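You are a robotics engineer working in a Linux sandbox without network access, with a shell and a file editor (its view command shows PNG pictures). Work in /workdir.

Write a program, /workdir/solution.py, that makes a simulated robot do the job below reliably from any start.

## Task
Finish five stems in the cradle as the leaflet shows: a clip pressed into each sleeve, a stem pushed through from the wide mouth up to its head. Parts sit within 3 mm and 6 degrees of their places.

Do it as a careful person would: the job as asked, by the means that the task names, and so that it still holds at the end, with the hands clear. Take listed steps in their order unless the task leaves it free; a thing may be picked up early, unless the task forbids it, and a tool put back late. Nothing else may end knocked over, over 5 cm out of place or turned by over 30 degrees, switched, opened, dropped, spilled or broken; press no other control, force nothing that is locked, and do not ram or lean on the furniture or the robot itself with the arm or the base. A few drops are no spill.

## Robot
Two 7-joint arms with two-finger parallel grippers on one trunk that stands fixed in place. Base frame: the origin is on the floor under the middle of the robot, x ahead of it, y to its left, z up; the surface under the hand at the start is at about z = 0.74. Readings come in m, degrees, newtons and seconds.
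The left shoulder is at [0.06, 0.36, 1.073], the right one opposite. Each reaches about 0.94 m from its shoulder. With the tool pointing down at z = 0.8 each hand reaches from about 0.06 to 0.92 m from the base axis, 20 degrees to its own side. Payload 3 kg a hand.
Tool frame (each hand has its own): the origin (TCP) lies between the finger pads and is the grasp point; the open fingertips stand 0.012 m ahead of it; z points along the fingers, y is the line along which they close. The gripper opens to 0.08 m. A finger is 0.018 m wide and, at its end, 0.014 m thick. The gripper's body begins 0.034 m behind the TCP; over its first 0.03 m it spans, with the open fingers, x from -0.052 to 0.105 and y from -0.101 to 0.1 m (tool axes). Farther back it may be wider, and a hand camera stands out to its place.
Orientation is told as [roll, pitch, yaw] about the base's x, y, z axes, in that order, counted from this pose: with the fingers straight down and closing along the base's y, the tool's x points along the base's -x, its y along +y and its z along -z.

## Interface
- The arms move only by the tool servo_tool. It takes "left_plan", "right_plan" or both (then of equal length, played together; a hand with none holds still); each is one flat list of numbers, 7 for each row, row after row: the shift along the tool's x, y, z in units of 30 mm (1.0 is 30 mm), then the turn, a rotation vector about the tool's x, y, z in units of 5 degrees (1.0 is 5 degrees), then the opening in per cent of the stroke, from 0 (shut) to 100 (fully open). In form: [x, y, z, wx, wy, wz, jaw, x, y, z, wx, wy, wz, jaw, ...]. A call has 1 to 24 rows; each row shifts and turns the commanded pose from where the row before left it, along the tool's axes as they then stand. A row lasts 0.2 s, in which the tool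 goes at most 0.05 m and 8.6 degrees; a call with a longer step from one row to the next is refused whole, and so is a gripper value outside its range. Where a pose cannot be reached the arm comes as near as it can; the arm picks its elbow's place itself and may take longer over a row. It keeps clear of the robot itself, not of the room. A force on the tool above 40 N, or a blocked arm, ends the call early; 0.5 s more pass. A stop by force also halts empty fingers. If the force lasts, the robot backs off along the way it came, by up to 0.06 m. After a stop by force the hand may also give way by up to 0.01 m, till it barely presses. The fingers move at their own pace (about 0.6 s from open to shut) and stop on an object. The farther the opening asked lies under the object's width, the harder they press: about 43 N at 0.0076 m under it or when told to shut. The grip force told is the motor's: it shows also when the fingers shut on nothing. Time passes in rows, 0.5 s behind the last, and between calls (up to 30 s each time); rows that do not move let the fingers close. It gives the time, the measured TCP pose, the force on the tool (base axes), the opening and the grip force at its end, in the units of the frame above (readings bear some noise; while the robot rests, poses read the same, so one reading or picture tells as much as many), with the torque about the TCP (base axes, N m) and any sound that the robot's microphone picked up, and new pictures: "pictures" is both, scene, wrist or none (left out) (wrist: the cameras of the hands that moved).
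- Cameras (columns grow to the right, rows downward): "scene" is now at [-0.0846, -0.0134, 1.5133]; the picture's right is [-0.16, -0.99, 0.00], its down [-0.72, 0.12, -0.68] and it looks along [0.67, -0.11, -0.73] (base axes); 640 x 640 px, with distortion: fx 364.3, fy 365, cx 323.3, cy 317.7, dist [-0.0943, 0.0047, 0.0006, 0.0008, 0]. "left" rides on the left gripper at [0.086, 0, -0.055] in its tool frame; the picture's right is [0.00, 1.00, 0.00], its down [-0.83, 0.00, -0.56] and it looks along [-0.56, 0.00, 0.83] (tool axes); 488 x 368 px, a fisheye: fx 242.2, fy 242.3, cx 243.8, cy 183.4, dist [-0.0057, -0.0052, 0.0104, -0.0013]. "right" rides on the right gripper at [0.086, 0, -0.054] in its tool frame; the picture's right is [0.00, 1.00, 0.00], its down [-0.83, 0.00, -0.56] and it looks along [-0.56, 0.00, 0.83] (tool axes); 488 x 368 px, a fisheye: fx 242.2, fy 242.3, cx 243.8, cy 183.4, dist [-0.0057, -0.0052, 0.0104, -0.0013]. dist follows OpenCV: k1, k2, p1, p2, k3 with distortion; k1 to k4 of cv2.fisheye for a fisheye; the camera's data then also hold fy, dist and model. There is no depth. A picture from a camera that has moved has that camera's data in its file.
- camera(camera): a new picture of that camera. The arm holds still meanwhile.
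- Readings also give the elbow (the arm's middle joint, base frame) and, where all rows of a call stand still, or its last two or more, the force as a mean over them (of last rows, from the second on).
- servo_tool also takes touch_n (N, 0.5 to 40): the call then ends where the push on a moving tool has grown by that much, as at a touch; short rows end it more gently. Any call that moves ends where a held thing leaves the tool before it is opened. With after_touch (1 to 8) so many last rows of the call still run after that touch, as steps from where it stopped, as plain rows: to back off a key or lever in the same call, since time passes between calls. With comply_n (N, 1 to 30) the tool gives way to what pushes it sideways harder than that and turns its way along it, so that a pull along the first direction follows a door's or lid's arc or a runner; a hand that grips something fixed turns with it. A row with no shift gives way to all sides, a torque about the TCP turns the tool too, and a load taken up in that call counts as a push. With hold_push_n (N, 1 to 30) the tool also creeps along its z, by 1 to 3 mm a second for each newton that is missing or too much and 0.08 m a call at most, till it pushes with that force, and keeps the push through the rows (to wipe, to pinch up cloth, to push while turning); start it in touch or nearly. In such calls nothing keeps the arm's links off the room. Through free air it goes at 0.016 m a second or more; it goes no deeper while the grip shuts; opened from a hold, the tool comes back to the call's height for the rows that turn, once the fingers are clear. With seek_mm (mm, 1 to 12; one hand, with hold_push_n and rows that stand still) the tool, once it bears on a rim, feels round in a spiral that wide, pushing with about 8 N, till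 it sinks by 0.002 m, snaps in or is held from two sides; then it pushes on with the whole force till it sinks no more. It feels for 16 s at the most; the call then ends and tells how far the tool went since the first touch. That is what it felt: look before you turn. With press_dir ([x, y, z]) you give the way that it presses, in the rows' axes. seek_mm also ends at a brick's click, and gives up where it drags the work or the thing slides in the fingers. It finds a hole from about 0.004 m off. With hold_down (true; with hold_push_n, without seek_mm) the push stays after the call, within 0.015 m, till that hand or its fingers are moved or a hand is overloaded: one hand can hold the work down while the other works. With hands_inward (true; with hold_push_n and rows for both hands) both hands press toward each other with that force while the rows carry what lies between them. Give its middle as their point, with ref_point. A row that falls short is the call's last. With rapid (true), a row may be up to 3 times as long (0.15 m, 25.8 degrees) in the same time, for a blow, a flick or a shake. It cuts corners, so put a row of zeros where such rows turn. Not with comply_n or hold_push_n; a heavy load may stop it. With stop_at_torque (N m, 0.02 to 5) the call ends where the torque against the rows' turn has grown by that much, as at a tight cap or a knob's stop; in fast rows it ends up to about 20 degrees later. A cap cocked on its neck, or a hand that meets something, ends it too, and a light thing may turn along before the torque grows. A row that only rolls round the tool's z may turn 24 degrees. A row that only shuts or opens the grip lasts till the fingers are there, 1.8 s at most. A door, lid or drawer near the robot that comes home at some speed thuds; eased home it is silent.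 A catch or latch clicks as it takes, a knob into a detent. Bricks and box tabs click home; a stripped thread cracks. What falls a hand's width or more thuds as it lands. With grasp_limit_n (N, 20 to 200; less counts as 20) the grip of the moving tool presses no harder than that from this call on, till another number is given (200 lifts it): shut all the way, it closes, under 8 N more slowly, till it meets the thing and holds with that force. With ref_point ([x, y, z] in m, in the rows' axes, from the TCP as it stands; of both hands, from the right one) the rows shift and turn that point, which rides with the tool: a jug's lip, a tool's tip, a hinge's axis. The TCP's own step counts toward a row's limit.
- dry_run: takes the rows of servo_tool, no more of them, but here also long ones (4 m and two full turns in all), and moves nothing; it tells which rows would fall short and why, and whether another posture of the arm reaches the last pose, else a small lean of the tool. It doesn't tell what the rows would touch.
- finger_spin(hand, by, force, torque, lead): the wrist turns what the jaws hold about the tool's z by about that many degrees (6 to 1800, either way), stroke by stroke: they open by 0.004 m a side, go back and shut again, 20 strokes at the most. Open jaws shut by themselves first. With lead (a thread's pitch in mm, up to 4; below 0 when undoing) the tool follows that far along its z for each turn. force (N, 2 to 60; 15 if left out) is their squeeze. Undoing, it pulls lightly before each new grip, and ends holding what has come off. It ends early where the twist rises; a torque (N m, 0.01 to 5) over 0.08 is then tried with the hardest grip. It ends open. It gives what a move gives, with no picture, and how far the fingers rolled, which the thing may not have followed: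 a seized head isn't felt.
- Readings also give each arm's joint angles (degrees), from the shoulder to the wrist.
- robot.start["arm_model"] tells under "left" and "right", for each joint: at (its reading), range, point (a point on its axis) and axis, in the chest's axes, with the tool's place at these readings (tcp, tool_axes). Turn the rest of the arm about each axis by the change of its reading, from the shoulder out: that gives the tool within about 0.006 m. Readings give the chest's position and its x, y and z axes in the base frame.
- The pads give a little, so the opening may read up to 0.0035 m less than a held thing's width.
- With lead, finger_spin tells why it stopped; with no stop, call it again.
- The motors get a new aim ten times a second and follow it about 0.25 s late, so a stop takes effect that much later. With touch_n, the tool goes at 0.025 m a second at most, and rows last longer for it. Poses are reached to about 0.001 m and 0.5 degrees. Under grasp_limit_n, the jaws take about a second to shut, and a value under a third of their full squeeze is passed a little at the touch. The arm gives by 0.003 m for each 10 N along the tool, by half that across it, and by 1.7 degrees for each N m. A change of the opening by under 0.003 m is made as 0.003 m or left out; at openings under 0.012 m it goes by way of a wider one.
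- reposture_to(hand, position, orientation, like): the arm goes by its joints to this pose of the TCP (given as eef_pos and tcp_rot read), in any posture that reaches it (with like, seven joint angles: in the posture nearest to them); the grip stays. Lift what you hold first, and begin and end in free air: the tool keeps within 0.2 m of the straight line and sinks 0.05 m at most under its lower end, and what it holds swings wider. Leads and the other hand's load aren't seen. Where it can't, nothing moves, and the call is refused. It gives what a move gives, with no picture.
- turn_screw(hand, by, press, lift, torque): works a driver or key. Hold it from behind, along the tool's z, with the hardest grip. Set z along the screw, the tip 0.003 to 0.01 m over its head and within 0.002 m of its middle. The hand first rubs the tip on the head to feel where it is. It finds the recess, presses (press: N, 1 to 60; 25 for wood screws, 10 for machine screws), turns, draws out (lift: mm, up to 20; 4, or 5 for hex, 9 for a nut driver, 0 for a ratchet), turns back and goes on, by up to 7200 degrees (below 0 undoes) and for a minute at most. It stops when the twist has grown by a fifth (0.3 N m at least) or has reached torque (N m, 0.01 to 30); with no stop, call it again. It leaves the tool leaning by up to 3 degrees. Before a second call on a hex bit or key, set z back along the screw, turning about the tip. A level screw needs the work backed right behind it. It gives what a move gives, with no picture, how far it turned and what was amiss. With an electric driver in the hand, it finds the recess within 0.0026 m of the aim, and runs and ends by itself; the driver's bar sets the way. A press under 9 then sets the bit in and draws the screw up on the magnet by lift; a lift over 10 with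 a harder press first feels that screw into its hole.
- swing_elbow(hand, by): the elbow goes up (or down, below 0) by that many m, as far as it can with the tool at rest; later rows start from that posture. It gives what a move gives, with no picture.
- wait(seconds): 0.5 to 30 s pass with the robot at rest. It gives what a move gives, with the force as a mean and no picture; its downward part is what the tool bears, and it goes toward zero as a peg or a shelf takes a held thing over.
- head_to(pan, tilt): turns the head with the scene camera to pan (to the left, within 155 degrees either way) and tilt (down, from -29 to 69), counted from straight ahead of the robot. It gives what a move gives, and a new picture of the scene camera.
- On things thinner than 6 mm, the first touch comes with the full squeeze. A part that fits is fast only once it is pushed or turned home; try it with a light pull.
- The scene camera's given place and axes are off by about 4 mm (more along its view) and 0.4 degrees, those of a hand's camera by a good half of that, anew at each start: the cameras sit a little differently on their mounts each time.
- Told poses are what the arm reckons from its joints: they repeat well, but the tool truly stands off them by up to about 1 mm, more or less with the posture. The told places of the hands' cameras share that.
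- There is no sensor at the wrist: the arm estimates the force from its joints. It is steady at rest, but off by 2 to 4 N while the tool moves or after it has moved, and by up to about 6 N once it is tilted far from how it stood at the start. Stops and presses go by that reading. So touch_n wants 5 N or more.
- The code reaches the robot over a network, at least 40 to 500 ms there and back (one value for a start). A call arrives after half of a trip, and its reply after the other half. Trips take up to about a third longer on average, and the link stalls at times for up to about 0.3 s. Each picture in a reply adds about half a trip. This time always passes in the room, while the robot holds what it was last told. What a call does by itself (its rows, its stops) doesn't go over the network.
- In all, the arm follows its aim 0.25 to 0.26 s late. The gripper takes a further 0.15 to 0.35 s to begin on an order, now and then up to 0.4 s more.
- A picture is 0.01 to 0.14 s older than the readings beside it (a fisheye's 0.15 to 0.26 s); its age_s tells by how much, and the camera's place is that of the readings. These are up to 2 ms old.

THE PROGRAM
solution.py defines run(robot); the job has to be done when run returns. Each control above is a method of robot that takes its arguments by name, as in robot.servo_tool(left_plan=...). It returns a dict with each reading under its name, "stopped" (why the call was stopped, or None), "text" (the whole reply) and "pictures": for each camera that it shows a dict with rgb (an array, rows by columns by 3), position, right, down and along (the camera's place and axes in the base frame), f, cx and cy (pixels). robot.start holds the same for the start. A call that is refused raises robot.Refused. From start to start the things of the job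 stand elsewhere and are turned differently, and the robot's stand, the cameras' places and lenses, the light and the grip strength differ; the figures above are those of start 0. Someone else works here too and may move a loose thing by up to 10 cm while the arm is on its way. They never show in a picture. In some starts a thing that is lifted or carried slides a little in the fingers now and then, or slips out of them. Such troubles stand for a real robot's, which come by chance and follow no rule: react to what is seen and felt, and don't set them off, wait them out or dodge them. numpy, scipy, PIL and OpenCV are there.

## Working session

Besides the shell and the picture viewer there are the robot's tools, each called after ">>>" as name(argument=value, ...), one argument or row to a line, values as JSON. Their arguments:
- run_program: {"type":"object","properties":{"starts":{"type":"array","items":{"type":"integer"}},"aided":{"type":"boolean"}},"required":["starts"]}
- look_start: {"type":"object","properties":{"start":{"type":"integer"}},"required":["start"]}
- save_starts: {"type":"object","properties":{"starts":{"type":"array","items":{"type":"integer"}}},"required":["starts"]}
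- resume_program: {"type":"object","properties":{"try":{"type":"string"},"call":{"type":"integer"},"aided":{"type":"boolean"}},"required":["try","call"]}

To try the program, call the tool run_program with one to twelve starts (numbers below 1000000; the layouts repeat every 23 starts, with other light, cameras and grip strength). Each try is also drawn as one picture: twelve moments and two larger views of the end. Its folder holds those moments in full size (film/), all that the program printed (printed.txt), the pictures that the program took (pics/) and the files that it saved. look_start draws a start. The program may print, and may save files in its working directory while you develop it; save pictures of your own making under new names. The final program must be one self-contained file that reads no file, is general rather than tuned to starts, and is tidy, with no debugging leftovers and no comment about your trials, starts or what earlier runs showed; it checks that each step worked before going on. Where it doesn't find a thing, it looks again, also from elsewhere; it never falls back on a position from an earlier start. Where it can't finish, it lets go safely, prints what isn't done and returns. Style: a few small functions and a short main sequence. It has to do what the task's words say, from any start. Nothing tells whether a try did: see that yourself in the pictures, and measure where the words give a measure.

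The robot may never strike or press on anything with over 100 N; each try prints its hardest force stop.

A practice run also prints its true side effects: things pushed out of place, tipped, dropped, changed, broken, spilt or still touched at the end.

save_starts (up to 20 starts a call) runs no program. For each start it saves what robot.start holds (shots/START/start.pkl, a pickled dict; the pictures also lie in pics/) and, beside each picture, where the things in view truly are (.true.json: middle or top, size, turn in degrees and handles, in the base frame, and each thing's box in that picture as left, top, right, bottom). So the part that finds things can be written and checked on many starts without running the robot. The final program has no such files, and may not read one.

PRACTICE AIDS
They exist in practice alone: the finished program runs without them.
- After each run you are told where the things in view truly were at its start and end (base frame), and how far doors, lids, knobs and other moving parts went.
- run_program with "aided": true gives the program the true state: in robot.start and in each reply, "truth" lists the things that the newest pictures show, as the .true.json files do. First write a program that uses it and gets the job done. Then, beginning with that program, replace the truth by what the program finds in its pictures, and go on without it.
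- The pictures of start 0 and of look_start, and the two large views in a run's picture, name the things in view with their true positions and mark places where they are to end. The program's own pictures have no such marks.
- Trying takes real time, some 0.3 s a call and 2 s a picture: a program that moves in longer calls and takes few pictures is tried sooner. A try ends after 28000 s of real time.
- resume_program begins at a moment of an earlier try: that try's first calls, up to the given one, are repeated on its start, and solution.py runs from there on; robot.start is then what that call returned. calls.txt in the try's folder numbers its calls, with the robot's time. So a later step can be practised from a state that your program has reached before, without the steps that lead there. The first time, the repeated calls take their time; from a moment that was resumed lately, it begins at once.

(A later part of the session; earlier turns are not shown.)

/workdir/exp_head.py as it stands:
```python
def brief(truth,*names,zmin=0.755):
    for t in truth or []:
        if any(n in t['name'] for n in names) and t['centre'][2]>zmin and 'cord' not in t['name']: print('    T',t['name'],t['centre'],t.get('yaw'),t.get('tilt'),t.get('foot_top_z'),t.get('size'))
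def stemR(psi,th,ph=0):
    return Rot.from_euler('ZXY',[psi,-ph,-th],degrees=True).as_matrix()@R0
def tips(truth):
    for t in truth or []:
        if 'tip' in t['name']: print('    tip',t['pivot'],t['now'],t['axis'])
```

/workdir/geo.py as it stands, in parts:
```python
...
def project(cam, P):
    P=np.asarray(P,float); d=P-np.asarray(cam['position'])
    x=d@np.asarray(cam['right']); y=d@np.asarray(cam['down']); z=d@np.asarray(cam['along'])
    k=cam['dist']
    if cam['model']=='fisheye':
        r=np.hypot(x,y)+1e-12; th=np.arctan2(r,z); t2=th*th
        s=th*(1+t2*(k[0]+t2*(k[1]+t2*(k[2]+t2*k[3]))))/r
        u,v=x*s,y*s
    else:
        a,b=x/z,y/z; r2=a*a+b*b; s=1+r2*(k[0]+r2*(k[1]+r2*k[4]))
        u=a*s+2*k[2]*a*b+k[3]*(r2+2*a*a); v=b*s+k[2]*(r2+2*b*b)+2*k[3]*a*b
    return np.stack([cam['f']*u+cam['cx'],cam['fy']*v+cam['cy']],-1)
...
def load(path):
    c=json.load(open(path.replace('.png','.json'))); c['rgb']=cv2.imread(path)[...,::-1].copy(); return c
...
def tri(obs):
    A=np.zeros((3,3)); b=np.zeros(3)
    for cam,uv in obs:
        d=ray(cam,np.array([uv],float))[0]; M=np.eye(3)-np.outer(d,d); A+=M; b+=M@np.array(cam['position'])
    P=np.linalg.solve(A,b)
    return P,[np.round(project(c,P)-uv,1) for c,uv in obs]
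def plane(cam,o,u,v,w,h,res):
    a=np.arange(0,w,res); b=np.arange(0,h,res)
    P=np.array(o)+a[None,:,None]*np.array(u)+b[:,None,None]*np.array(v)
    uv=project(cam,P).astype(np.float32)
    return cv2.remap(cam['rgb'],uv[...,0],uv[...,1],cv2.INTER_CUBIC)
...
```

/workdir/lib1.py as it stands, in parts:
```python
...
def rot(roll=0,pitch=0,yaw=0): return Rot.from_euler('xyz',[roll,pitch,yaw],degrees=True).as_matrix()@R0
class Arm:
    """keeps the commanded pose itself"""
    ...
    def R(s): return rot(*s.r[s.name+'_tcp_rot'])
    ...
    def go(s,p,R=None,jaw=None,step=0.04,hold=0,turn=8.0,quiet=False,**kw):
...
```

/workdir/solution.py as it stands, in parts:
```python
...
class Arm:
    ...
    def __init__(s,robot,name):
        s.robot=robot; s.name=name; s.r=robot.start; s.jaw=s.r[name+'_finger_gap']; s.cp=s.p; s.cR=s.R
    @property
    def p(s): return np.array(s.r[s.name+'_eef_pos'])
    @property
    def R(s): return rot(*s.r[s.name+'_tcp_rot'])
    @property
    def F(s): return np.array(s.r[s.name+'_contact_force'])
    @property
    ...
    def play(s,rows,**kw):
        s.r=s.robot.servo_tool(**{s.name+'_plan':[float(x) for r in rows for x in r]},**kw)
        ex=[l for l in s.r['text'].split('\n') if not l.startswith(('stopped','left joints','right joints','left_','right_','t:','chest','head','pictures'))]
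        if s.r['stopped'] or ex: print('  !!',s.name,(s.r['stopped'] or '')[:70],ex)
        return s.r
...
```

View /workdir/tmp/a.png

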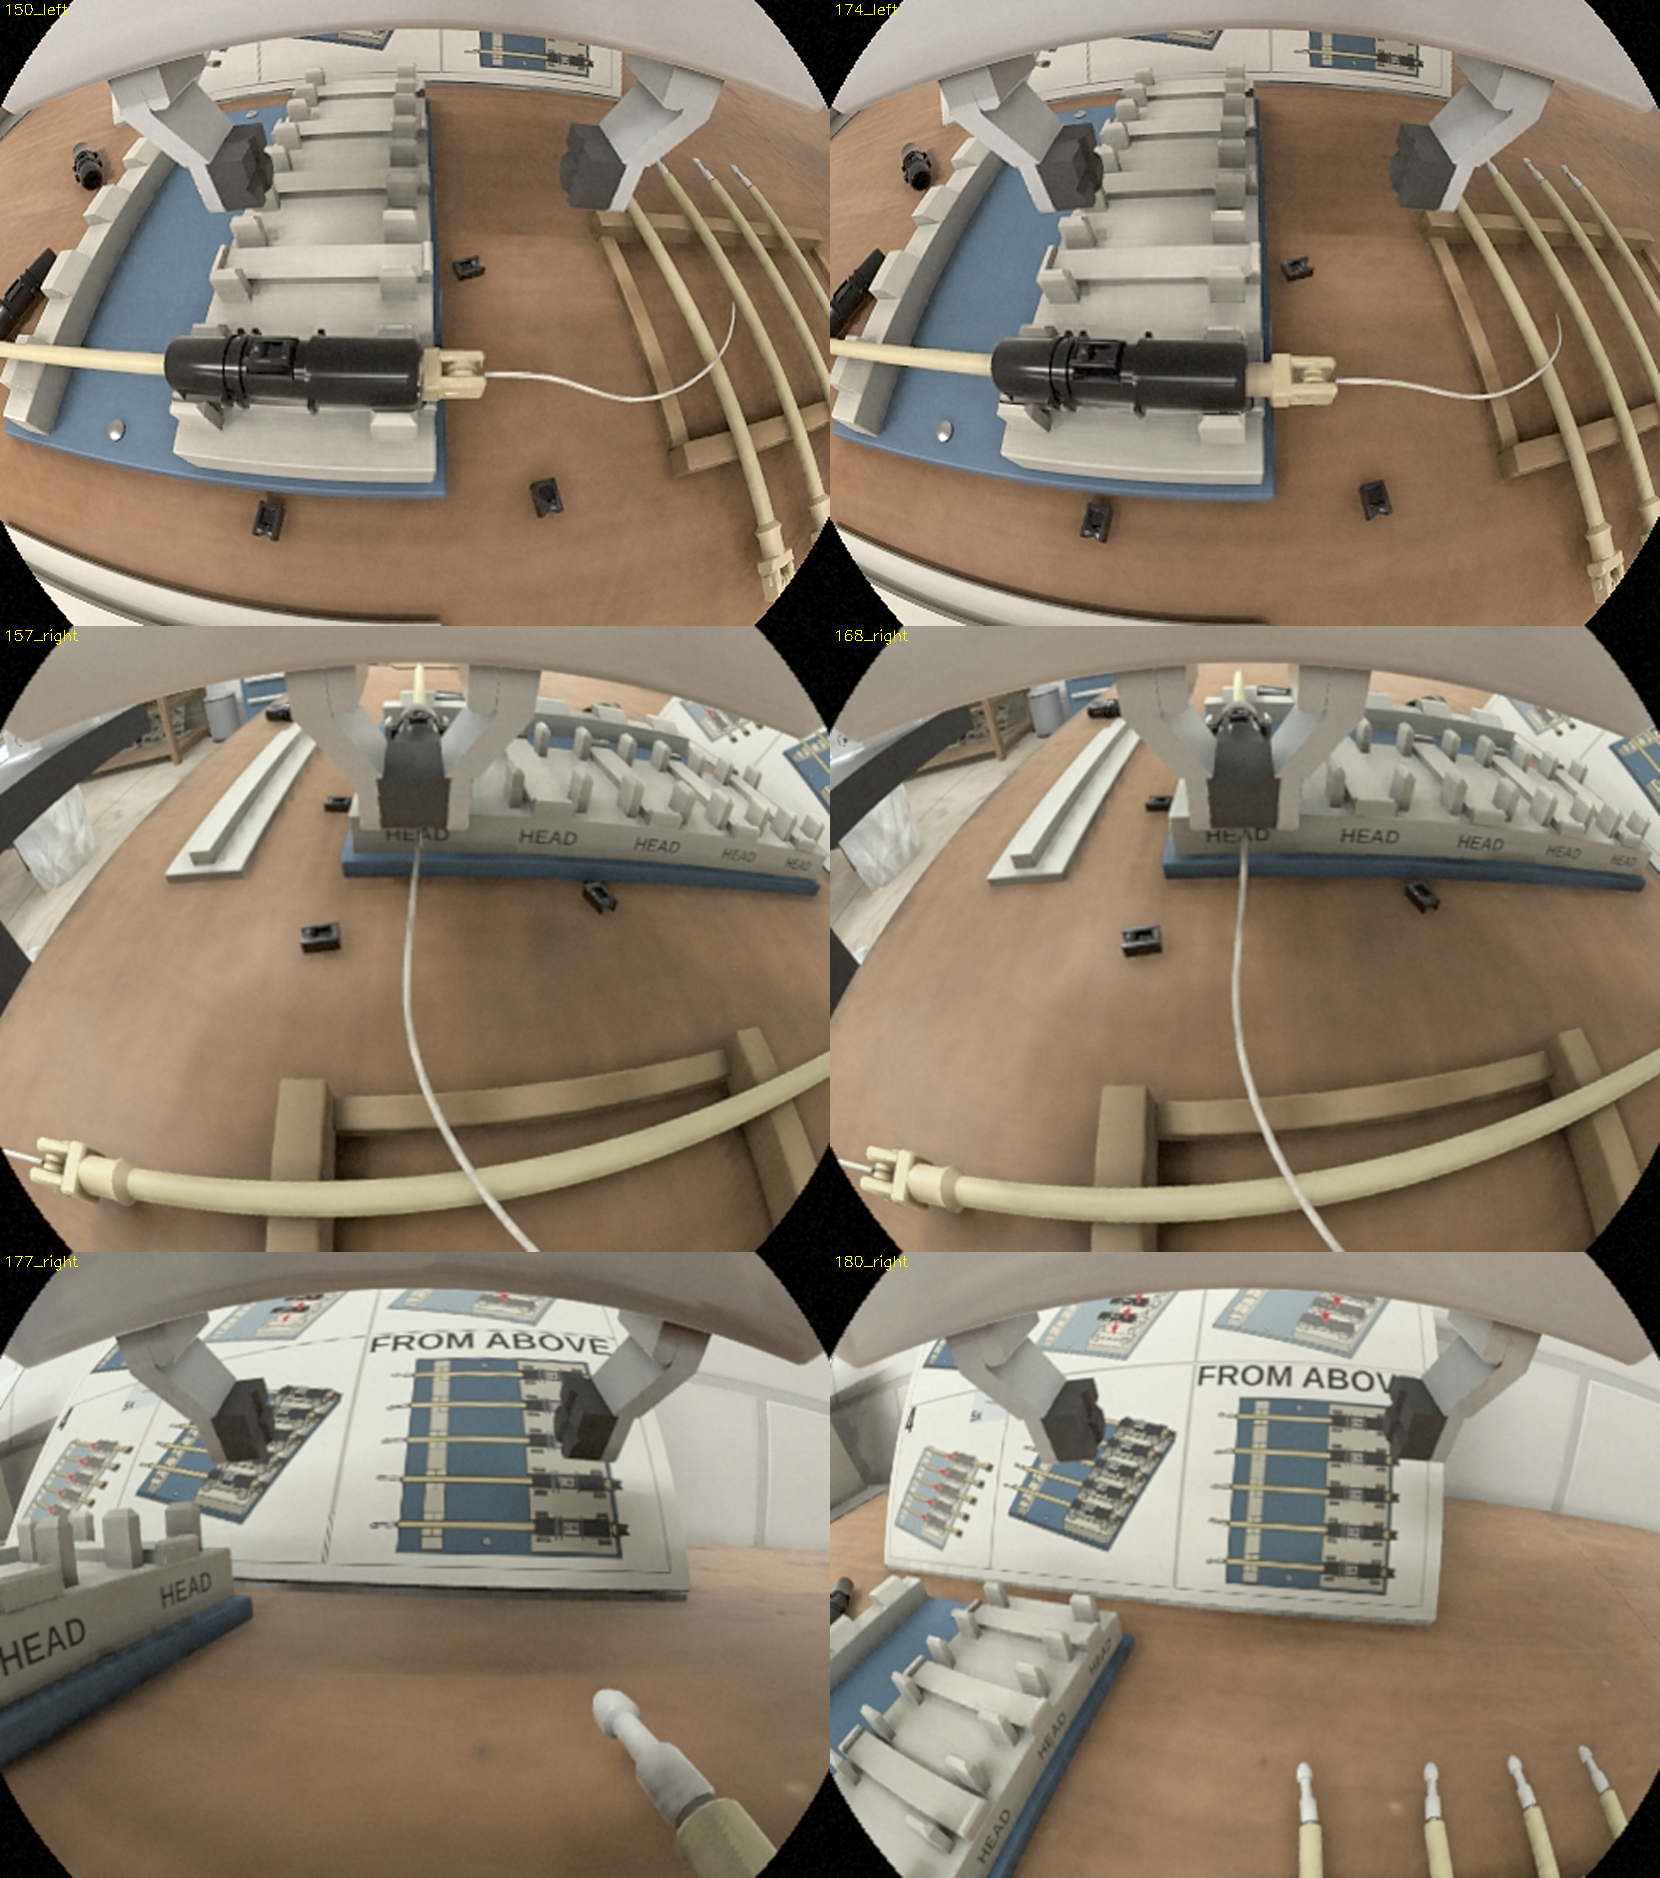

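```bash
cd /workdir; python - <<'E'
from geo import *
a=load('runs/015_start0/pics/177_right.png');b=load('runs/015_start0/pics/180_right.png')
fa=lambda x,y:(487-((x+.5)/1.7-.5),367-((y-1252+.5)/1.7-.5))
fb=lambda x,y:(487-((x-830+.5)/1.7-.5),367-((y-1252+.5)/1.7-.5))
P=[tri([(a,fa(*p)),(b,fb(*q))]) for p,q in [((398,1552),(1228,1581)),((621,1558),(1387,1595)),((417,1359),(1241,1399))]]
print(P)
o=P[0][0]; v=P[2][0]-o; u=P[1][0]-o; u/=np.linalg.norm(u); v-=u*(u@v); v/=np.linalg.norm(v)
ims=[]
for c in (a,b):
    ims.append(plane(c,o-u*0.02+v*0.045,u,-v,0.12,0.055,0.00008))
cv2.imwrite('tmp/a.png',np.vstack(ims)[...,::-1])
E
```

```text
[(array([ 0.92994997, -0.14719531,  0.75532493]), [array([-1.3, -0. ]), array([ 0.9, -0. ])]), (array([ 0.9311861 , -0.23151805,  0.75529615]), [array([-1.5, -0.5]), array([1.1, 0.5])]), (array([ 0.97773611, -0.14609478,  0.84334887]), [array([-0.6, -0. ]), array([0.6, 0. ])])]
```

View /workdir/tmp/a.png

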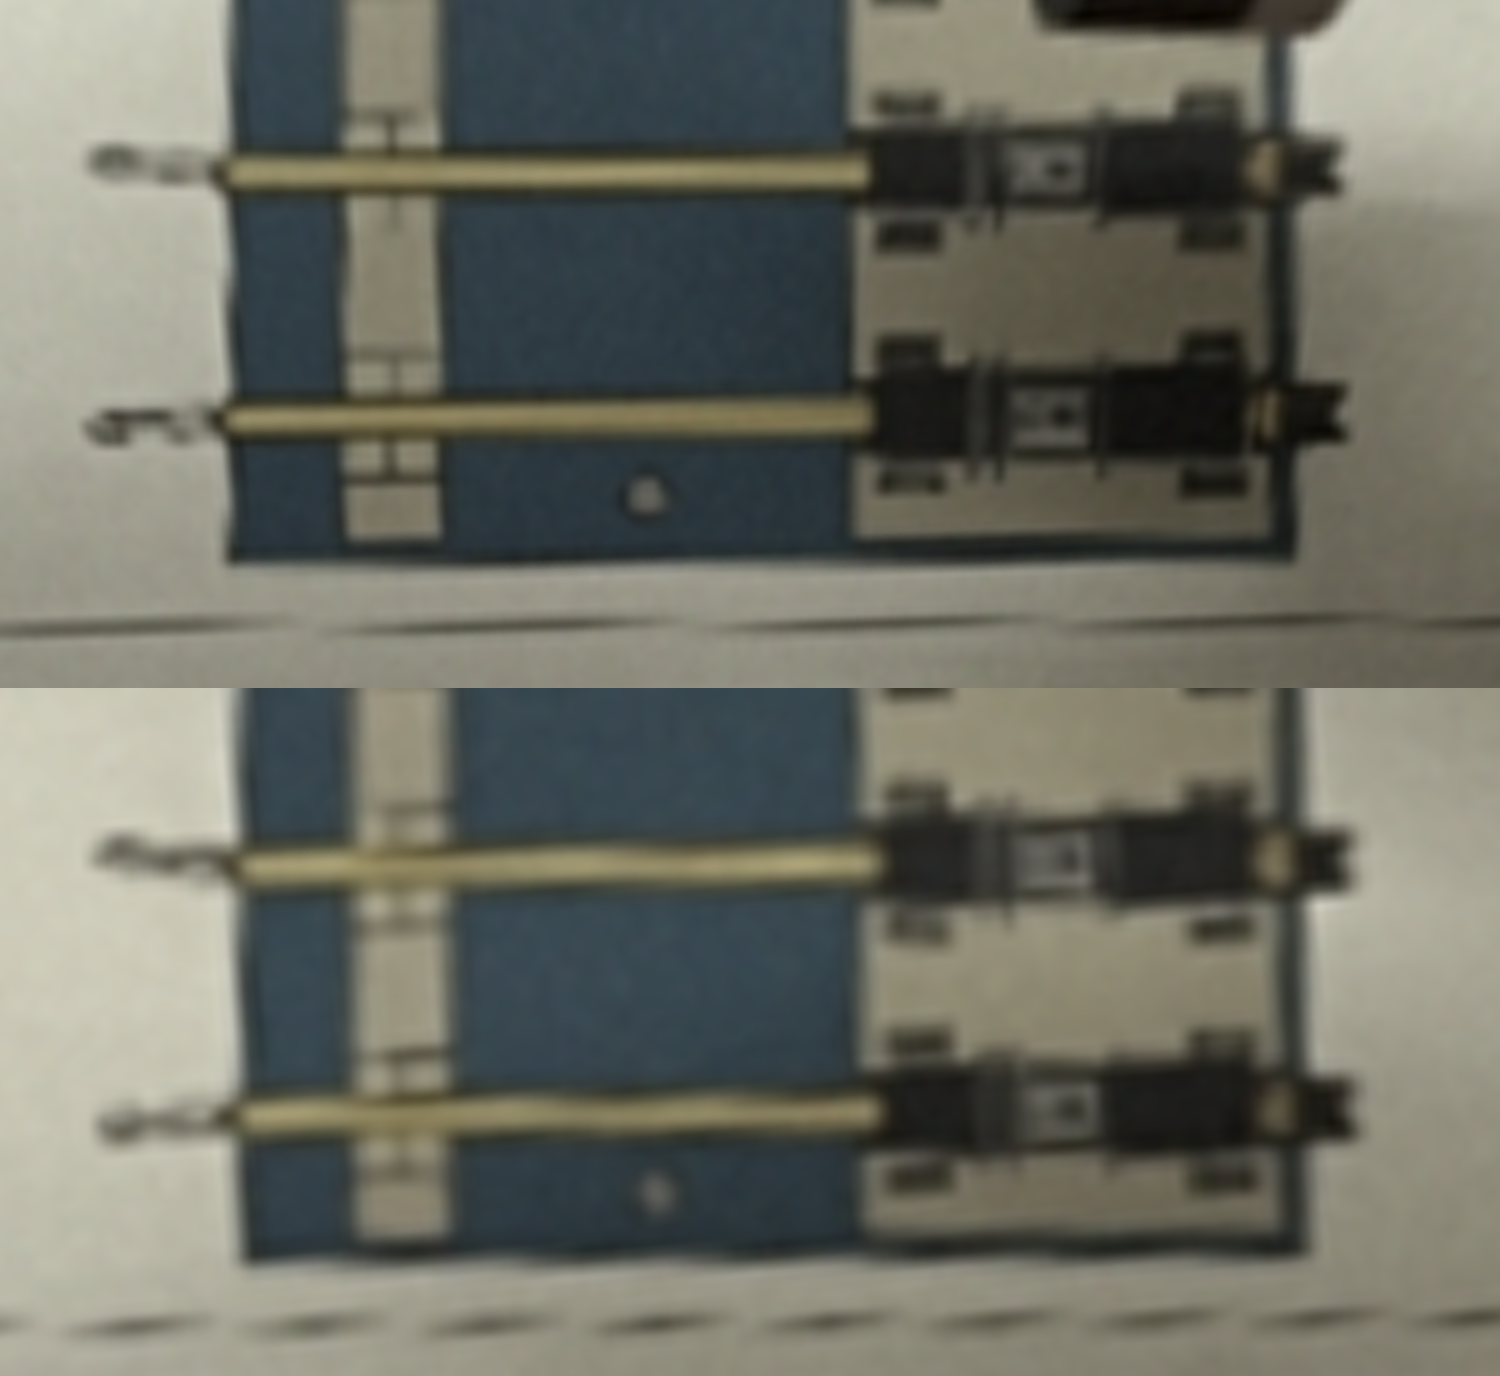

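```bash
cd /workdir; cat lib1.py exp_head.py > solution.py; cat >> solution.py <<'E'
def run(robot):
    L=Arm(robot,'left'); R=Arm(robot,'right'); rng=np.random.default_rng(0)
    L.go([0.45,0.5,1.05],quiet=True)
    def e(A,t): return (A.p-t)*1000
    for name,base,Rr in (('near',[0.68,-0.065,0.86],rot()),('far',[0.86,-0.065,0.84],None)):
        if Rr is None:
            R.go([0.65,-0.2,0.95],rot(0,0,90),quiet=True); R.go([0.7,-0.2,0.95],rot(0,0,179),quiet=True); Rr=rot(0,35,180)
        base=np.array(base)
        for k in range(4):
            t=base+rng.normal(0,0.003,3); R.go(t+[-0.03,-0.02,0.04],Rr,quiet=True); R.go(t,quiet=True); o=[e(R,t)]
            for i in range(4):
                R.go(R.cp+(t-R.p),quiet=True); o.append(e(R,t))
            R.go(R.cp-[0,0,0.004],quiet=True); o.append(e(R,t-[0,0,0.004]))
            print(name,'corr',np.round(o,1).tolist())
        for k in range(4):
            t=base+rng.normal(0,0.003,3); R.go(t+[-0.03,-0.02,0.04],Rr,quiet=True); o=[]; c=np.zeros(3)
            for i in range(4):
                R.go(t+c+[0,0,0.012-0.004*i],quiet=True); d=e(R,t+[0,0,0.012-0.004*i]); o.append(d); c-=d/1000
            print(name,'desc',np.round(o,1).tolist())
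        t=base; R.go(t,quiet=True); o=[e(R,t)]
        for i in range(3):
            R.r=robot.wait(seconds=1); o.append(e(R,t))
        print(name,'wait',np.round(o,1).tolist())
        for ax in range(3):
            o=[]; p0=R.p
            for i in range(8):
                R.go(R.cp+np.eye(3)[ax]*0.0003*(1 if i<5 else -1),quiet=True); o.append(round((R.p-p0)[ax]*1000,1))
            print(name,'steps',ax,np.array(o).tolist())
E
```

```text
(no output)
```

>>> run_program(
  starts=[0],
  aided=true,
)

```text
start 0: the program ran to its end; ended at 220 s after 155 calls; force stops 0; side effects: none; picture: runs/016_start0/film.png
truly, at the start (base frame, m): bare sleeve middle [0.587, 0.191, 0.748], turned 5.0 degrees; bare stem middle [0.7, -0.21, 0.755], turned 6.0 degrees; bare sleeve middle [0.587, 0.114, 0.748], turned 165.0 degrees; bare stem middle [0.702, -0.245, 0.755], turned 4.0 degrees; bare sleeve middle [0.849, 0.142, 0.748], turned -135.0 degrees; bare stem middle [0.704, -0.281, 0.755], turned 3.0 degrees; bare sleeve middle [0.725, 0.118, 0.748], turned -28.0 degrees; bare stem middle [0.706, -0.317, 0.755], turned 2.0 degrees; bare sleeve middle [0.795, 0.307, 0.748], turned 124.0 degrees; bare stem middle [0.708, -0.353, 0.755], turned 0.0 degrees; roller clip middle [0.708, 0.245, 0.742], turned -179.0 degrees; tied white cord middle [0.538, -0.235, 0.741]; tied white cord middle [0.539, -0.266, 0.741]; tied white cord middle [0.54, -0.301, 0.74]; tied white cord middle [0.541, -0.336, 0.74]; tied white cord middle [0.543, -0.368, 0.739]
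truly, at the end (base frame, m): bare sleeve middle [0.587, 0.191, 0.748], turned 5.0 degrees; bare stem middle [0.7, -0.21, 0.755], turned 6.0 degrees; bare sleeve middle [0.587, 0.114, 0.748], turned 165.0 degrees; bare stem middle [0.702, -0.245, 0.755], turned 4.0 degrees; bare sleeve middle [0.849, 0.142, 0.748], turned -135.0 degrees; bare stem middle [0.704, -0.281, 0.755], turned 3.0 degrees; bare sleeve middle [0.725, 0.118, 0.748], turned -28.0 degrees; bare stem middle [0.706, -0.317, 0.755], turned 2.0 degrees; bare sleeve middle [0.795, 0.307, 0.748], turned 124.0 degrees; bare stem middle [0.708, -0.353, 0.755], turned 0.0 degrees; roller clip middle [0.805, 0.09, 0.742], turned -5.0 degrees; stem leaflet middle [1.015, -0.049, 0.873], turned -89.0 degrees; white tip middle [0.813, -0.196, 0.755], turned to 4.0 degrees (shut 0.0, open 90.0); white tip middle [0.816, -0.238, 0.755], turned to -7.0 degrees (shut 0.0, open 90.0); white tip middle [0.818, -0.274, 0.755], turned to 3.0 degrees (shut 0.0, open 90.0); white tip middle [0.82, -0.311, 0.755], turned to 8.0 degrees (shut 0.0, open 90.0)
truly, parts that move: flat brown box right lid wing turns from 90 (shut) to 0 (open) degrees: 0 at the start, 0 to 0 on the way, 0 at the end; flat brown box right back ear turns from 90 (shut) to 0 (open) degrees: 0 at the start, 0 to 0 on the way, 0 at the end; white tip turns from 0 (shut) to 90 (open) degrees: 4 at the start, 4 to 4 on the way, 4 at the end; white tip turns from 0 (shut) to 90 (open) degrees: -7 at the start, -7 to -7 on the way, -7 at the end; white tip turns from 0 (shut) to 90 (open) degrees: 3 at the start, 3 to 3 on the way, 3 at the end; white tip turns from 0 (shut) to 90 (open) degrees: 8 at the start, 8 to 8 on the way, 8 at the end
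near corr [[0.2, 0.1, 0.9], [-0.2, 0.1, -0.4], [-0.2, 0.1, -0.3], [-0.1, 0.2, 0.5], [-0.4, -0.9, -0.7], [-0.3, -0.9, 0.2]]
near corr [[-0.4, 0.2, 0.9], [0.6, -0.2, -0.7], [-0.2, -0.1, 0.3], [-0.2, -0.1, 0.2], [0.6, -0.3, -0.9], [0.7, -0.3, -0.5]]
near corr [[-0.6, -0.5, 1.0], [0.7, 0.4, -0.5], [-0.1, 0.2, 0.3], [-0.1, -0.1, -0.8], [-0.1, 0.1, 0.5], [-0.0, 0.3, 1.0]]
near corr [[0.4, -0.2, 1.5], [0.1, -0.0, -1.3], [-0.6, -0.1, 0.2], [-0.6, -0.3, 0.1], [0.6, 0.8, 0.2], [0.9, 0.7, 0.2]]
near desc [[0.3, -0.6, 0.8], [0.3, 0.5, -0.2], [-0.4, 0.1, -0.7], [-0.5, 0.3, 0.5]]
near desc [[-0.4, -0.4, 0.8], [0.2, -0.4, -0.2], [0.3, 0.8, 0.0], [0.1, -0.7, 0.4]]
near desc [[0.1, -0.5, 1.2], [0.1, -0.2, -0.9], [0.1, -0.2, -0.2], [0.2, 0.3, 0.1]]
near desc [[-0.2, -0.4, -0.3], [-0.2, -0.4, 0.9], [0.9, 0.4, 0.2], [-0.5, -0.7, -0.1]]
near wait [[-0.2, -0.7, 0.9], [0.0, -0.8, 0.9], [0.0, -0.8, 0.9], [0.0, -0.8, 0.9]]
near steps 0 [0.0, 0.0, 1.2, 1.1, 1.1, 1.1, 1.1, 1.1]
near steps 1 [0.0, 1.4, 1.3, 1.2, 1.3, 1.3, 1.3, 1.3]
near steps 2 [0.0, 0.0, 0.0, 0.9, 0.9, 0.9, 0.9, 0.4]
far corr [[0.1, -1.7, 0.9], [0.6, 0.3, 0.0], [-0.3, 0.2, -0.4], [-0.3, 0.2, -0.2], [0.5, -0.7, 1.0], [0.7, -0.9, 0.9]]
far corr [[0.5, -0.6, 1.6], [0.3, -0.5, 0.5], [-0.3, 0.4, -0.5], [0.4, -1.0, 0.3], [-0.1, 1.1, -0.6], [-0.1, 0.9, 0.1]]
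far corr [[0.2, -1.2, 1.5], [0.5, -0.5, 0.1], [-0.6, 0.8, 0.4], [0.3, -0.5, -0.5], [-0.4, 0.7, 0.2], [-0.3, 0.6, 0.7]]
far corr [[0.1, -0.6, 1.7], [0.2, -0.5, -1.0], [0.2, -0.1, 1.1], [0.1, 0.8, -0.8], [0.2, -0.4, 0.8], [-0.1, -0.7, 0.4]]
far desc [[0.4, -0.7, 1.7], [-0.2, 0.1, -0.4], [-0.2, -0.2, -0.2], [-0.0, -0.4, 0.4]]
far desc [[0.5, -0.8, 2.5], [-0.1, -0.3, -0.1], [0.3, 0.5, -0.0], [0.1, -0.5, -0.1]]
far desc [[0.4, -1.4, 1.8], [0.4, -0.1, 0.2], [0.3, 0.1, 0.0], [0.4, 0.1, -0.2]]
far desc [[1.1, -1.2, 1.3], [0.1, -0.3, 0.4], [-0.9, 0.1, 0.5], [0.1, -0.1, -1.5]]
far wait [[0.3, -1.0, 1.3], [0.3, -1.1, 1.3], [0.3, -1.1, 1.3], [0.3, -1.1, 1.3]]
far steps 0 [0.0, 1.0, 1.0, 1.0, 1.8, 1.7, 1.0, 0.8]
far steps 1 [0.0, 1.1, 1.0, 1.0, 1.0, 1.0, 1.0, 1.0]
far steps 2 [0.0, 0.0, 1.3, 1.1, 1.2, 1.2, 1.2, 1.2]
```

```bash
cd /workdir; cat runs/016*/printed.txt
```

```text
near corr [[0.2, 0.1, 0.9], [-0.2, 0.1, -0.4], [-0.2, 0.1, -0.3], [-0.1, 0.2, 0.5], [-0.4, -0.9, -0.7], [-0.3, -0.9, 0.2]]
near corr [[-0.4, 0.2, 0.9], [0.6, -0.2, -0.7], [-0.2, -0.1, 0.3], [-0.2, -0.1, 0.2], [0.6, -0.3, -0.9], [0.7, -0.3, -0.5]]
near corr [[-0.6, -0.5, 1.0], [0.7, 0.4, -0.5], [-0.1, 0.2, 0.3], [-0.1, -0.1, -0.8], [-0.1, 0.1, 0.5], [-0.0, 0.3, 1.0]]
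near corr [[0.4, -0.2, 1.5], [0.1, -0.0, -1.3], [-0.6, -0.1, 0.2], [-0.6, -0.3, 0.1], [0.6, 0.8, 0.2], [0.9, 0.7, 0.2]]
near desc [[0.3, -0.6, 0.8], [0.3, 0.5, -0.2], [-0.4, 0.1, -0.7], [-0.5, 0.3, 0.5]]
near desc [[-0.4, -0.4, 0.8], [0.2, -0.4, -0.2], [0.3, 0.8, 0.0], [0.1, -0.7, 0.4]]
near desc [[0.1, -0.5, 1.2], [0.1, -0.2, -0.9], [0.1, -0.2, -0.2], [0.2, 0.3, 0.1]]
near desc [[-0.2, -0.4, -0.3], [-0.2, -0.4, 0.9], [0.9, 0.4, 0.2], [-0.5, -0.7, -0.1]]
near wait [[-0.2, -0.7, 0.9], [0.0, -0.8, 0.9], [0.0, -0.8, 0.9], [0.0, -0.8, 0.9]]
near steps 0 [0.0, 0.0, 1.2, 1.1, 1.1, 1.1, 1.1, 1.1]
near steps 1 [0.0, 1.4, 1.3, 1.2, 1.3, 1.3, 1.3, 1.3]
near steps 2 [0.0, 0.0, 0.0, 0.9, 0.9, 0.9, 0.9, 0.4]
far corr [[0.1, -1.7, 0.9], [0.6, 0.3, 0.0], [-0.3, 0.2, -0.4], [-0.3, 0.2, -0.2], [0.5, -0.7, 1.0], [0.7, -0.9, 0.9]]
far corr [[0.5, -0.6, 1.6], [0.3, -0.5, 0.5], [-0.3, 0.4, -0.5], [0.4, -1.0, 0.3], [-0.1, 1.1, -0.6], [-0.1, 0.9, 0.1]]
far corr [[0.2, -1.2, 1.5], [0.5, -0.5, 0.1], [-0.6, 0.8, 0.4], [0.3, -0.5, -0.5], [-0.4, 0.7, 0.2], [-0.3, 0.6, 0.7]]
far corr [[0.1, -0.6, 1.7], [0.2, -0.5, -1.0], [0.2, -0.1, 1.1], [0.1, 0.8, -0.8], [0.2, -0.4, 0.8], [-0.1, -0.7, 0.4]]
far desc [[0.4, -0.7, 1.7], [-0.2, 0.1, -0.4], [-0.2, -0.2, -0.2], [-0.0, -0.4, 0.4]]
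far desc [[0.5, -0.8, 2.5], [-0.1, -0.3, -0.1], [0.3, 0.5, -0.0], [0.1, -0.5, -0.1]]
far desc [[0.4, -1.4, 1.8], [0.4, -0.1, 0.2], [0.3, 0.1, 0.0], [0.4, 0.1, -0.2]]
far desc [[1.1, -1.2, 1.3], [0.1, -0.3, 0.4], [-0.9, 0.1, 0.5], [0.1, -0.1, -1.5]]
far wait [[0.3, -1.0, 1.3], [0.3, -1.1, 1.3], [0.3, -1.1, 1.3], [0.3, -1.1, 1.3]]
far steps 0 [0.0, 1.0, 1.0, 1.0, 1.8, 1.7, 1.0, 0.8]
far steps 1 [0.0, 1.1, 1.0, 1.0, 1.0, 1.0, 1.0, 1.0]
far steps 2 [0.0, 0.0, 1.3, 1.1, 1.2, 1.2, 1.2, 1.2]
```

```bash
cd /workdir; python - <<'E'
from geo import *
import glob
clips=[(0.708,0.245,-179),(0.652,-0.14,-170),(0.743,-0.121,-71),(0.644,-0.055,171),(0.805,0.09,-5)]
out=[]
for f in sorted(glob.glob('runs/00[4-8]*/pics/*t.png')+glob.glob('runs/01[0-5]*/pics/*t.png')):
    c=load(f); p=np.array(c['position'])
    for x,y,a in clips:
        d=p-[x,y,0.743]; uv=project(c,np.array([x,y,0.743]))
        if np.linalg.norm(d)<0.15 and d[2]/np.linalg.norm(d)>0.85 and 20<uv[0]<468 and 20<uv[1]<240:
            u=np.array([np.cos(np.radians(a)),np.sin(np.radians(a)),0]); v=np.array([u[1],-u[0],0])
            im=plane(c,np.array([x,y,0.745])-u*0.012-v*0.01,u,v,0.024-1e-9,0.02-1e-9,0.0001)
            im=np.ascontiguousarray((255*(im[...,::-1]/255.)**0.5).astype(np.uint8))
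            cv2.putText(im,'%s %d %d %d'%(f[5:8],*(np.array([d@u,d@v,d[2]])*1000)),(2,12),0,0.45,(0,255,255),1)
            key=tuple(np.round(d*100))
            if key not in [o[0] for o in out]: out.append((key,im))
print(len(out)); ims=[o[1] for o in out][:42]
while len(ims)%7: ims.append(ims[0]*0)
cv2.imwrite('tmp/a.png',np.vstack([np.hstack(ims[i:i+7]) for i in range(0,len(ims),7)]))
E
```

```text
19
```

View /workdir/tmp/a.png

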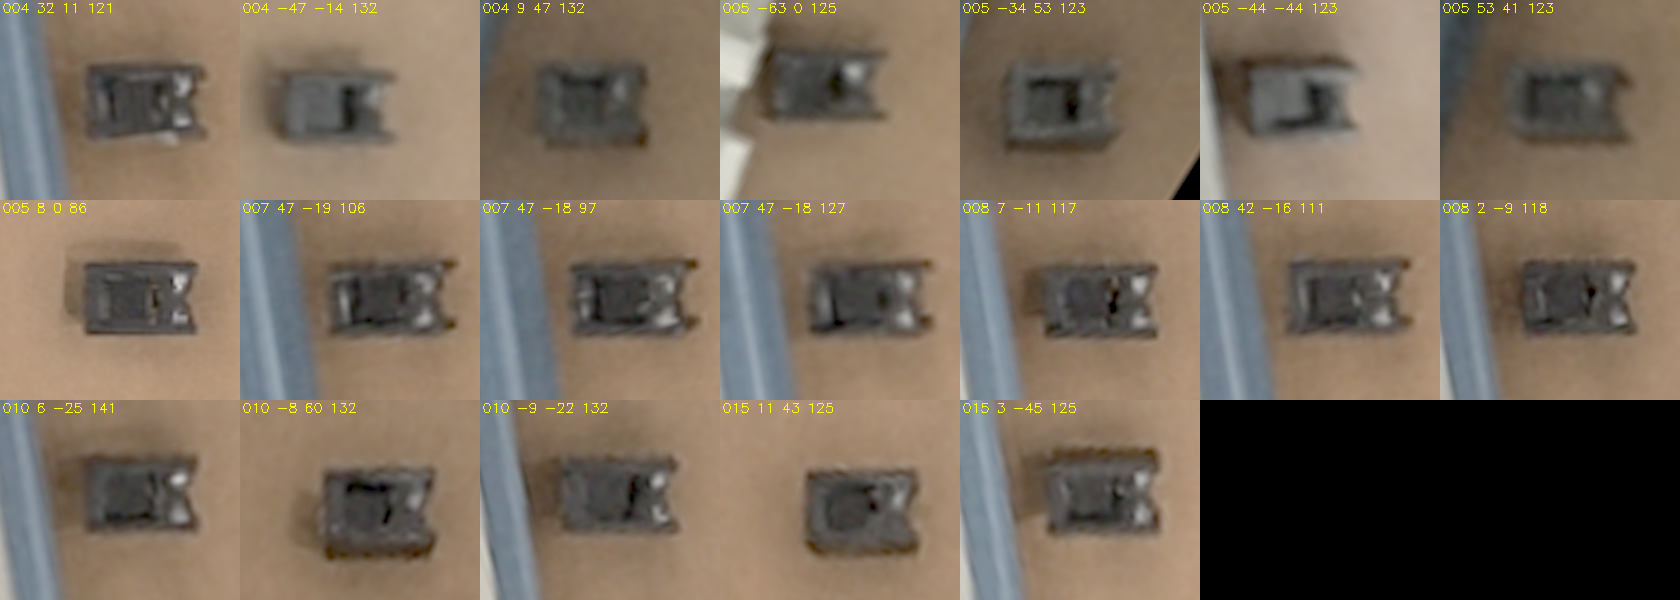

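```bash
mkdir -p /workdir/src; cd /workdir; cat > src/base.py <<'E'
import cv2
import numpy as np
from scipy.ndimage import map_coordinates
from scipy.optimize import least_squares, minimize
from scipy.spatial.transform import Rotation

UP = np.array([0.0, 0.0, 1.0])
FINGERS_DOWN = np.diag([-1.0, 1.0, -1.0])


# ---------------------------------------------------------------- geometry

def turn(axes, angles):
    return Rotation.from_euler(axes, angles, degrees=True).as_matrix()


def attitude(angles):
    """Tool axes for (yaw, lean, roll). A positive lean raises the camera's side of the hand."""
    yaw, lean, roll = angles
    return turn('ZXY', [yaw, roll, lean]) @ FINGERS_DOWN


def wrap(angle):
    return (angle + 180) % 360 - 180


def angle_between(a, b):
    return np.degrees(Rotation.from_matrix(a.T @ b).magnitude())


class View:
    """A hand camera's picture; its place is corrected by an offset in the tool's axes."""

    def __init__(self, picture, offset=np.zeros(3)):
        self.rgb = picture['rgb']
        self.place = np.array(picture['position']) * 1000 + offset
        self.axes = np.array([picture[key] for key in ('right', 'down', 'along')], float)
        self.focal = np.array([picture['f'], picture['fy']])
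        self.centre = np.array([picture['cx'], picture['cy']])
        self.lens = np.r_[picture['dist'][::-1], 1.0]

    def project(self, points):
        d = (points - self.place) @ self.axes.T
        radius = np.hypot(d[..., 0], d[..., 1]) + 1e-9
        angle = np.arctan2(radius, d[..., 2])
        scale = angle * np.polyval(self.lens, angle ** 2) / radius
        return d[..., :2] * scale[..., None] * self.focal + self.centre


# ---------------------------------------------------------------- the arms

class Hand:
    """One arm. Rows are relative, so the commanded pose (aim, aim_axes) is kept here."""

    def __init__(self, robot, name):
        self.robot, self.name = robot, name
        self.side = 1 if name == 'left' else -1
        self.shoulder = (np.array(robot.start['chest position'])
                         + robot.start['arm_model'][name]['point'][0]) * 1000
        self.offset = np.zeros(3)
        self.angles = np.zeros(3)
        self.read(robot.start)
        self.jaw = self.gap
        self.sync()

    def read(self, reply):
        self.p = np.array(reply[self.name + '_eef_pos']) * 1000
        self.axes = turn('xyz', reply[self.name + '_tcp_rot']) @ FINGERS_DOWN
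        self.gap = reply[self.name + '_finger_gap'] * 1000
        self.force = np.array(reply[self.name + '_contact_force'])
        self.text = reply.get('text', '')

    def sync(self):
        self.aim, self.aim_axes = self.p, self.axes
        yaw, roll, lean = Rotation.from_matrix(self.axes @ FINGERS_DOWN).as_euler('ZXY', degrees=True)
        self.angles = np.array([self.angles[0] + wrap(yaw - self.angles[0]), lean, roll])

    def rows(self, way, step, swing):
        """Servo rows through a list of (place, angles), from the commanded pose on."""
        rows, p, axes, angles = [], self.aim, self.aim_axes, self.angles
        for goal, goal_angles in way:
            start, change = p, np.subtract(goal_angles, angles)
            count = int(np.ceil(max(np.linalg.norm(goal - p) / step, np.linalg.norm(change) / swing, 1)))
            for share in np.arange(1, count + 1) / count:
                next_p, next_axes = start + (goal - start) * share, attitude(angles + change * share)
                spin = Rotation.from_matrix(axes.T @ next_axes).as_rotvec(degrees=True)
                rows.append(np.r_[axes.T @ (next_p - p) / 30, spin / 5, np.clip(self.jaw / 0.8, 0, 100)])
                p, axes = next_p, next_axes
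            angles = angles + change
        return rows

    def follow(self, way, jaw=None, step=40, swing=8, rest=0, **options):
        """Moves through the poses; False if the move was stopped."""
        self.jaw = self.jaw if jaw is None else jaw
        rows = self.rows(way + way[-1:] * rest, step, swing)
        stopped = False
        while rows and not stopped:
            plan = {self.name + '_plan': np.ravel(rows[:24]).tolist()}
            reply = self.robot.servo_tool(**plan, **options)
            self.read(reply)
            stopped, rows = bool(reply['stopped']) or 'out of reach' in self.text, rows[24:]
        self.aim, self.angles = np.array(way[-1][0], float), np.array(way[-1][1], float)
        self.aim_axes = attitude(self.angles)
        if stopped:
            self.sync()
        return not stopped

    def go(self, p, angles=None, **options):
        return self.follow([(p, self.angles if angles is None else angles)], **options)

    def look(self):
        reply = self.robot.camera(camera=self.name)
        self.truth = reply.get('truth')
        return View(reply['pictures'][self.name], self.axes @ self.offset)

    def reaches(self, p, angles):
        """Whether the wrist is within the arm's length and the last joints within their ranges."""
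        along = attitude(angles)[:, 2]
        to_wrist = p - 207 * along - self.shoulder
        span = np.hypot(to_wrist @ along, np.linalg.norm(np.cross(to_wrist, along)) - 88)
        twist = self.side * (np.degrees(np.arctan2(to_wrist[1], to_wrist[0])) - angles[0])
        return 330 < span < 711 and -95 < twist < 185
E
cat src/base.py > solution.py; cat >> solution.py <<'E'
import pickle
CAM=np.array([86,0,-54.5])
def view_pose(h,point,height):
    best=None
    for yaw in np.arange(-220,221,10.):
        for lean in (20,10,34,45):
            a=np.array([yaw,lean,0]); R=attitude(a); p=point+UP*height-R@CAM
            pts=p+np.array([[107,20,-48],[107,-20,-48],[21,100,-34],[21,-100,-34],[-21,100,-34],[-21,-100,-34],[9,55,12],[9,-55,12],[-9,55,12],[-9,-55,12],[-52,0,-41]])@R.T
            if not h.reaches(p,a) or (pts[:,0]>900+(pts[:,2]-740)*0.55).any() or pts[:,2].min()<785: continue
            c=abs(yaw-h.angles[0])+abs(lean-20)
            if best is None or c<best[0]: best=(c,p,a)
    return best
def run(robot):
    H={n:Hand(robot,n) for n in ('left','right')}; log=[]; things={}
    def shot(h,tag):
        v=h.look(); log.append(dict(tag=tag,hand=h.name,p=h.p,axes=h.axes,gap=h.gap,truth=h.truth,place=v.place))
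        for t in h.truth:
            if t['name'] in('roller clip','bare sleeve'): things[tuple(t['centre'])]=t
    st=[t for t in robot.start['truth'] if t['name']=='bare stem']
    def visit(h,pt,height,tag):
        b=view_pose(h,np.array(pt,float),height)
        if b is None: print('no view',h.name,pt); return False
        z=max(h.aim[2],b[1][2],850 if abs(b[2][0]-h.angles[0])>25 else 0)
        way=[(b[1],b[2])]
        if z>max(h.aim[2],b[1][2]): way=[(np.r_[h.aim[:2],z],h.angles),(np.r_[b[1][:2],z],b[2])]+way
        if not h.follow(way): print('stopped',h.name,pt,b,h.text[:200])
        shot(h,tag); return True
    done=set()
    for h,ys,xs in ((H['right'],(-270,-70),(660,840)),(H['left'],(330,130),(660,840))):
        other=H['left' if h.name=='right' else 'right']
        other.follow([(np.r_[other.aim[:2],max(other.aim[2],950)],other.angles),(np.array([550,other.side*480,1000]),other.angles)])
        for x,y in ((xs[0],ys[0]),(xs[0],ys[1]),(xs[1],ys[1]),(xs[1],ys[0])): visit(h,[x,y,740],230,'survey')
        todo=[k for k in things if k not in done and (h.name=='left' or k[1]<0)]
        todo.sort(key=lambda k:-k[0])
        for k in todo:
            if things[k]['name']=='bare sleeve' and sum(things[d]['name']=='bare sleeve' for d in done)>=2: continue
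            if visit(h,[k[0]*1000,k[1]*1000,740],142,things[k]['name']): done.add(k)
    pickle.dump(log,open('log.pkl','wb'))
    print('clips',[(k,things[k]['yaw']) for k in things if things[k]['name']=='roller clip'])
E
python -c "
import pickle;s=pickle.load(open('shots/0/start.pkl','rb'));print([k for k in s]); print(s['pictures']['left'].keys())"
```

```text
['stopped', 'text', 't', 'left_eef_pos', 'left_tcp_rot', 'left_contact_force', 'left_ft_torque', 'left_finger_gap', 'left_grip_force', 'left_joint angles', 'left_elbow', 'right_eef_pos', 'right_tcp_rot', 'right_contact_force', 'right_ft_torque', 'right_finger_gap', 'right_grip_force', 'right_joint angles', 'right_elbow', 'chest position', 'chest axes', 'head pan, tilt', 'pictures', 'arm_model']
dict_keys(['position', 'right', 'down', 'along', 'f', 'cx', 'cy', 'fy', 'dist', 'model', 'age_s', 'rgb'])
```

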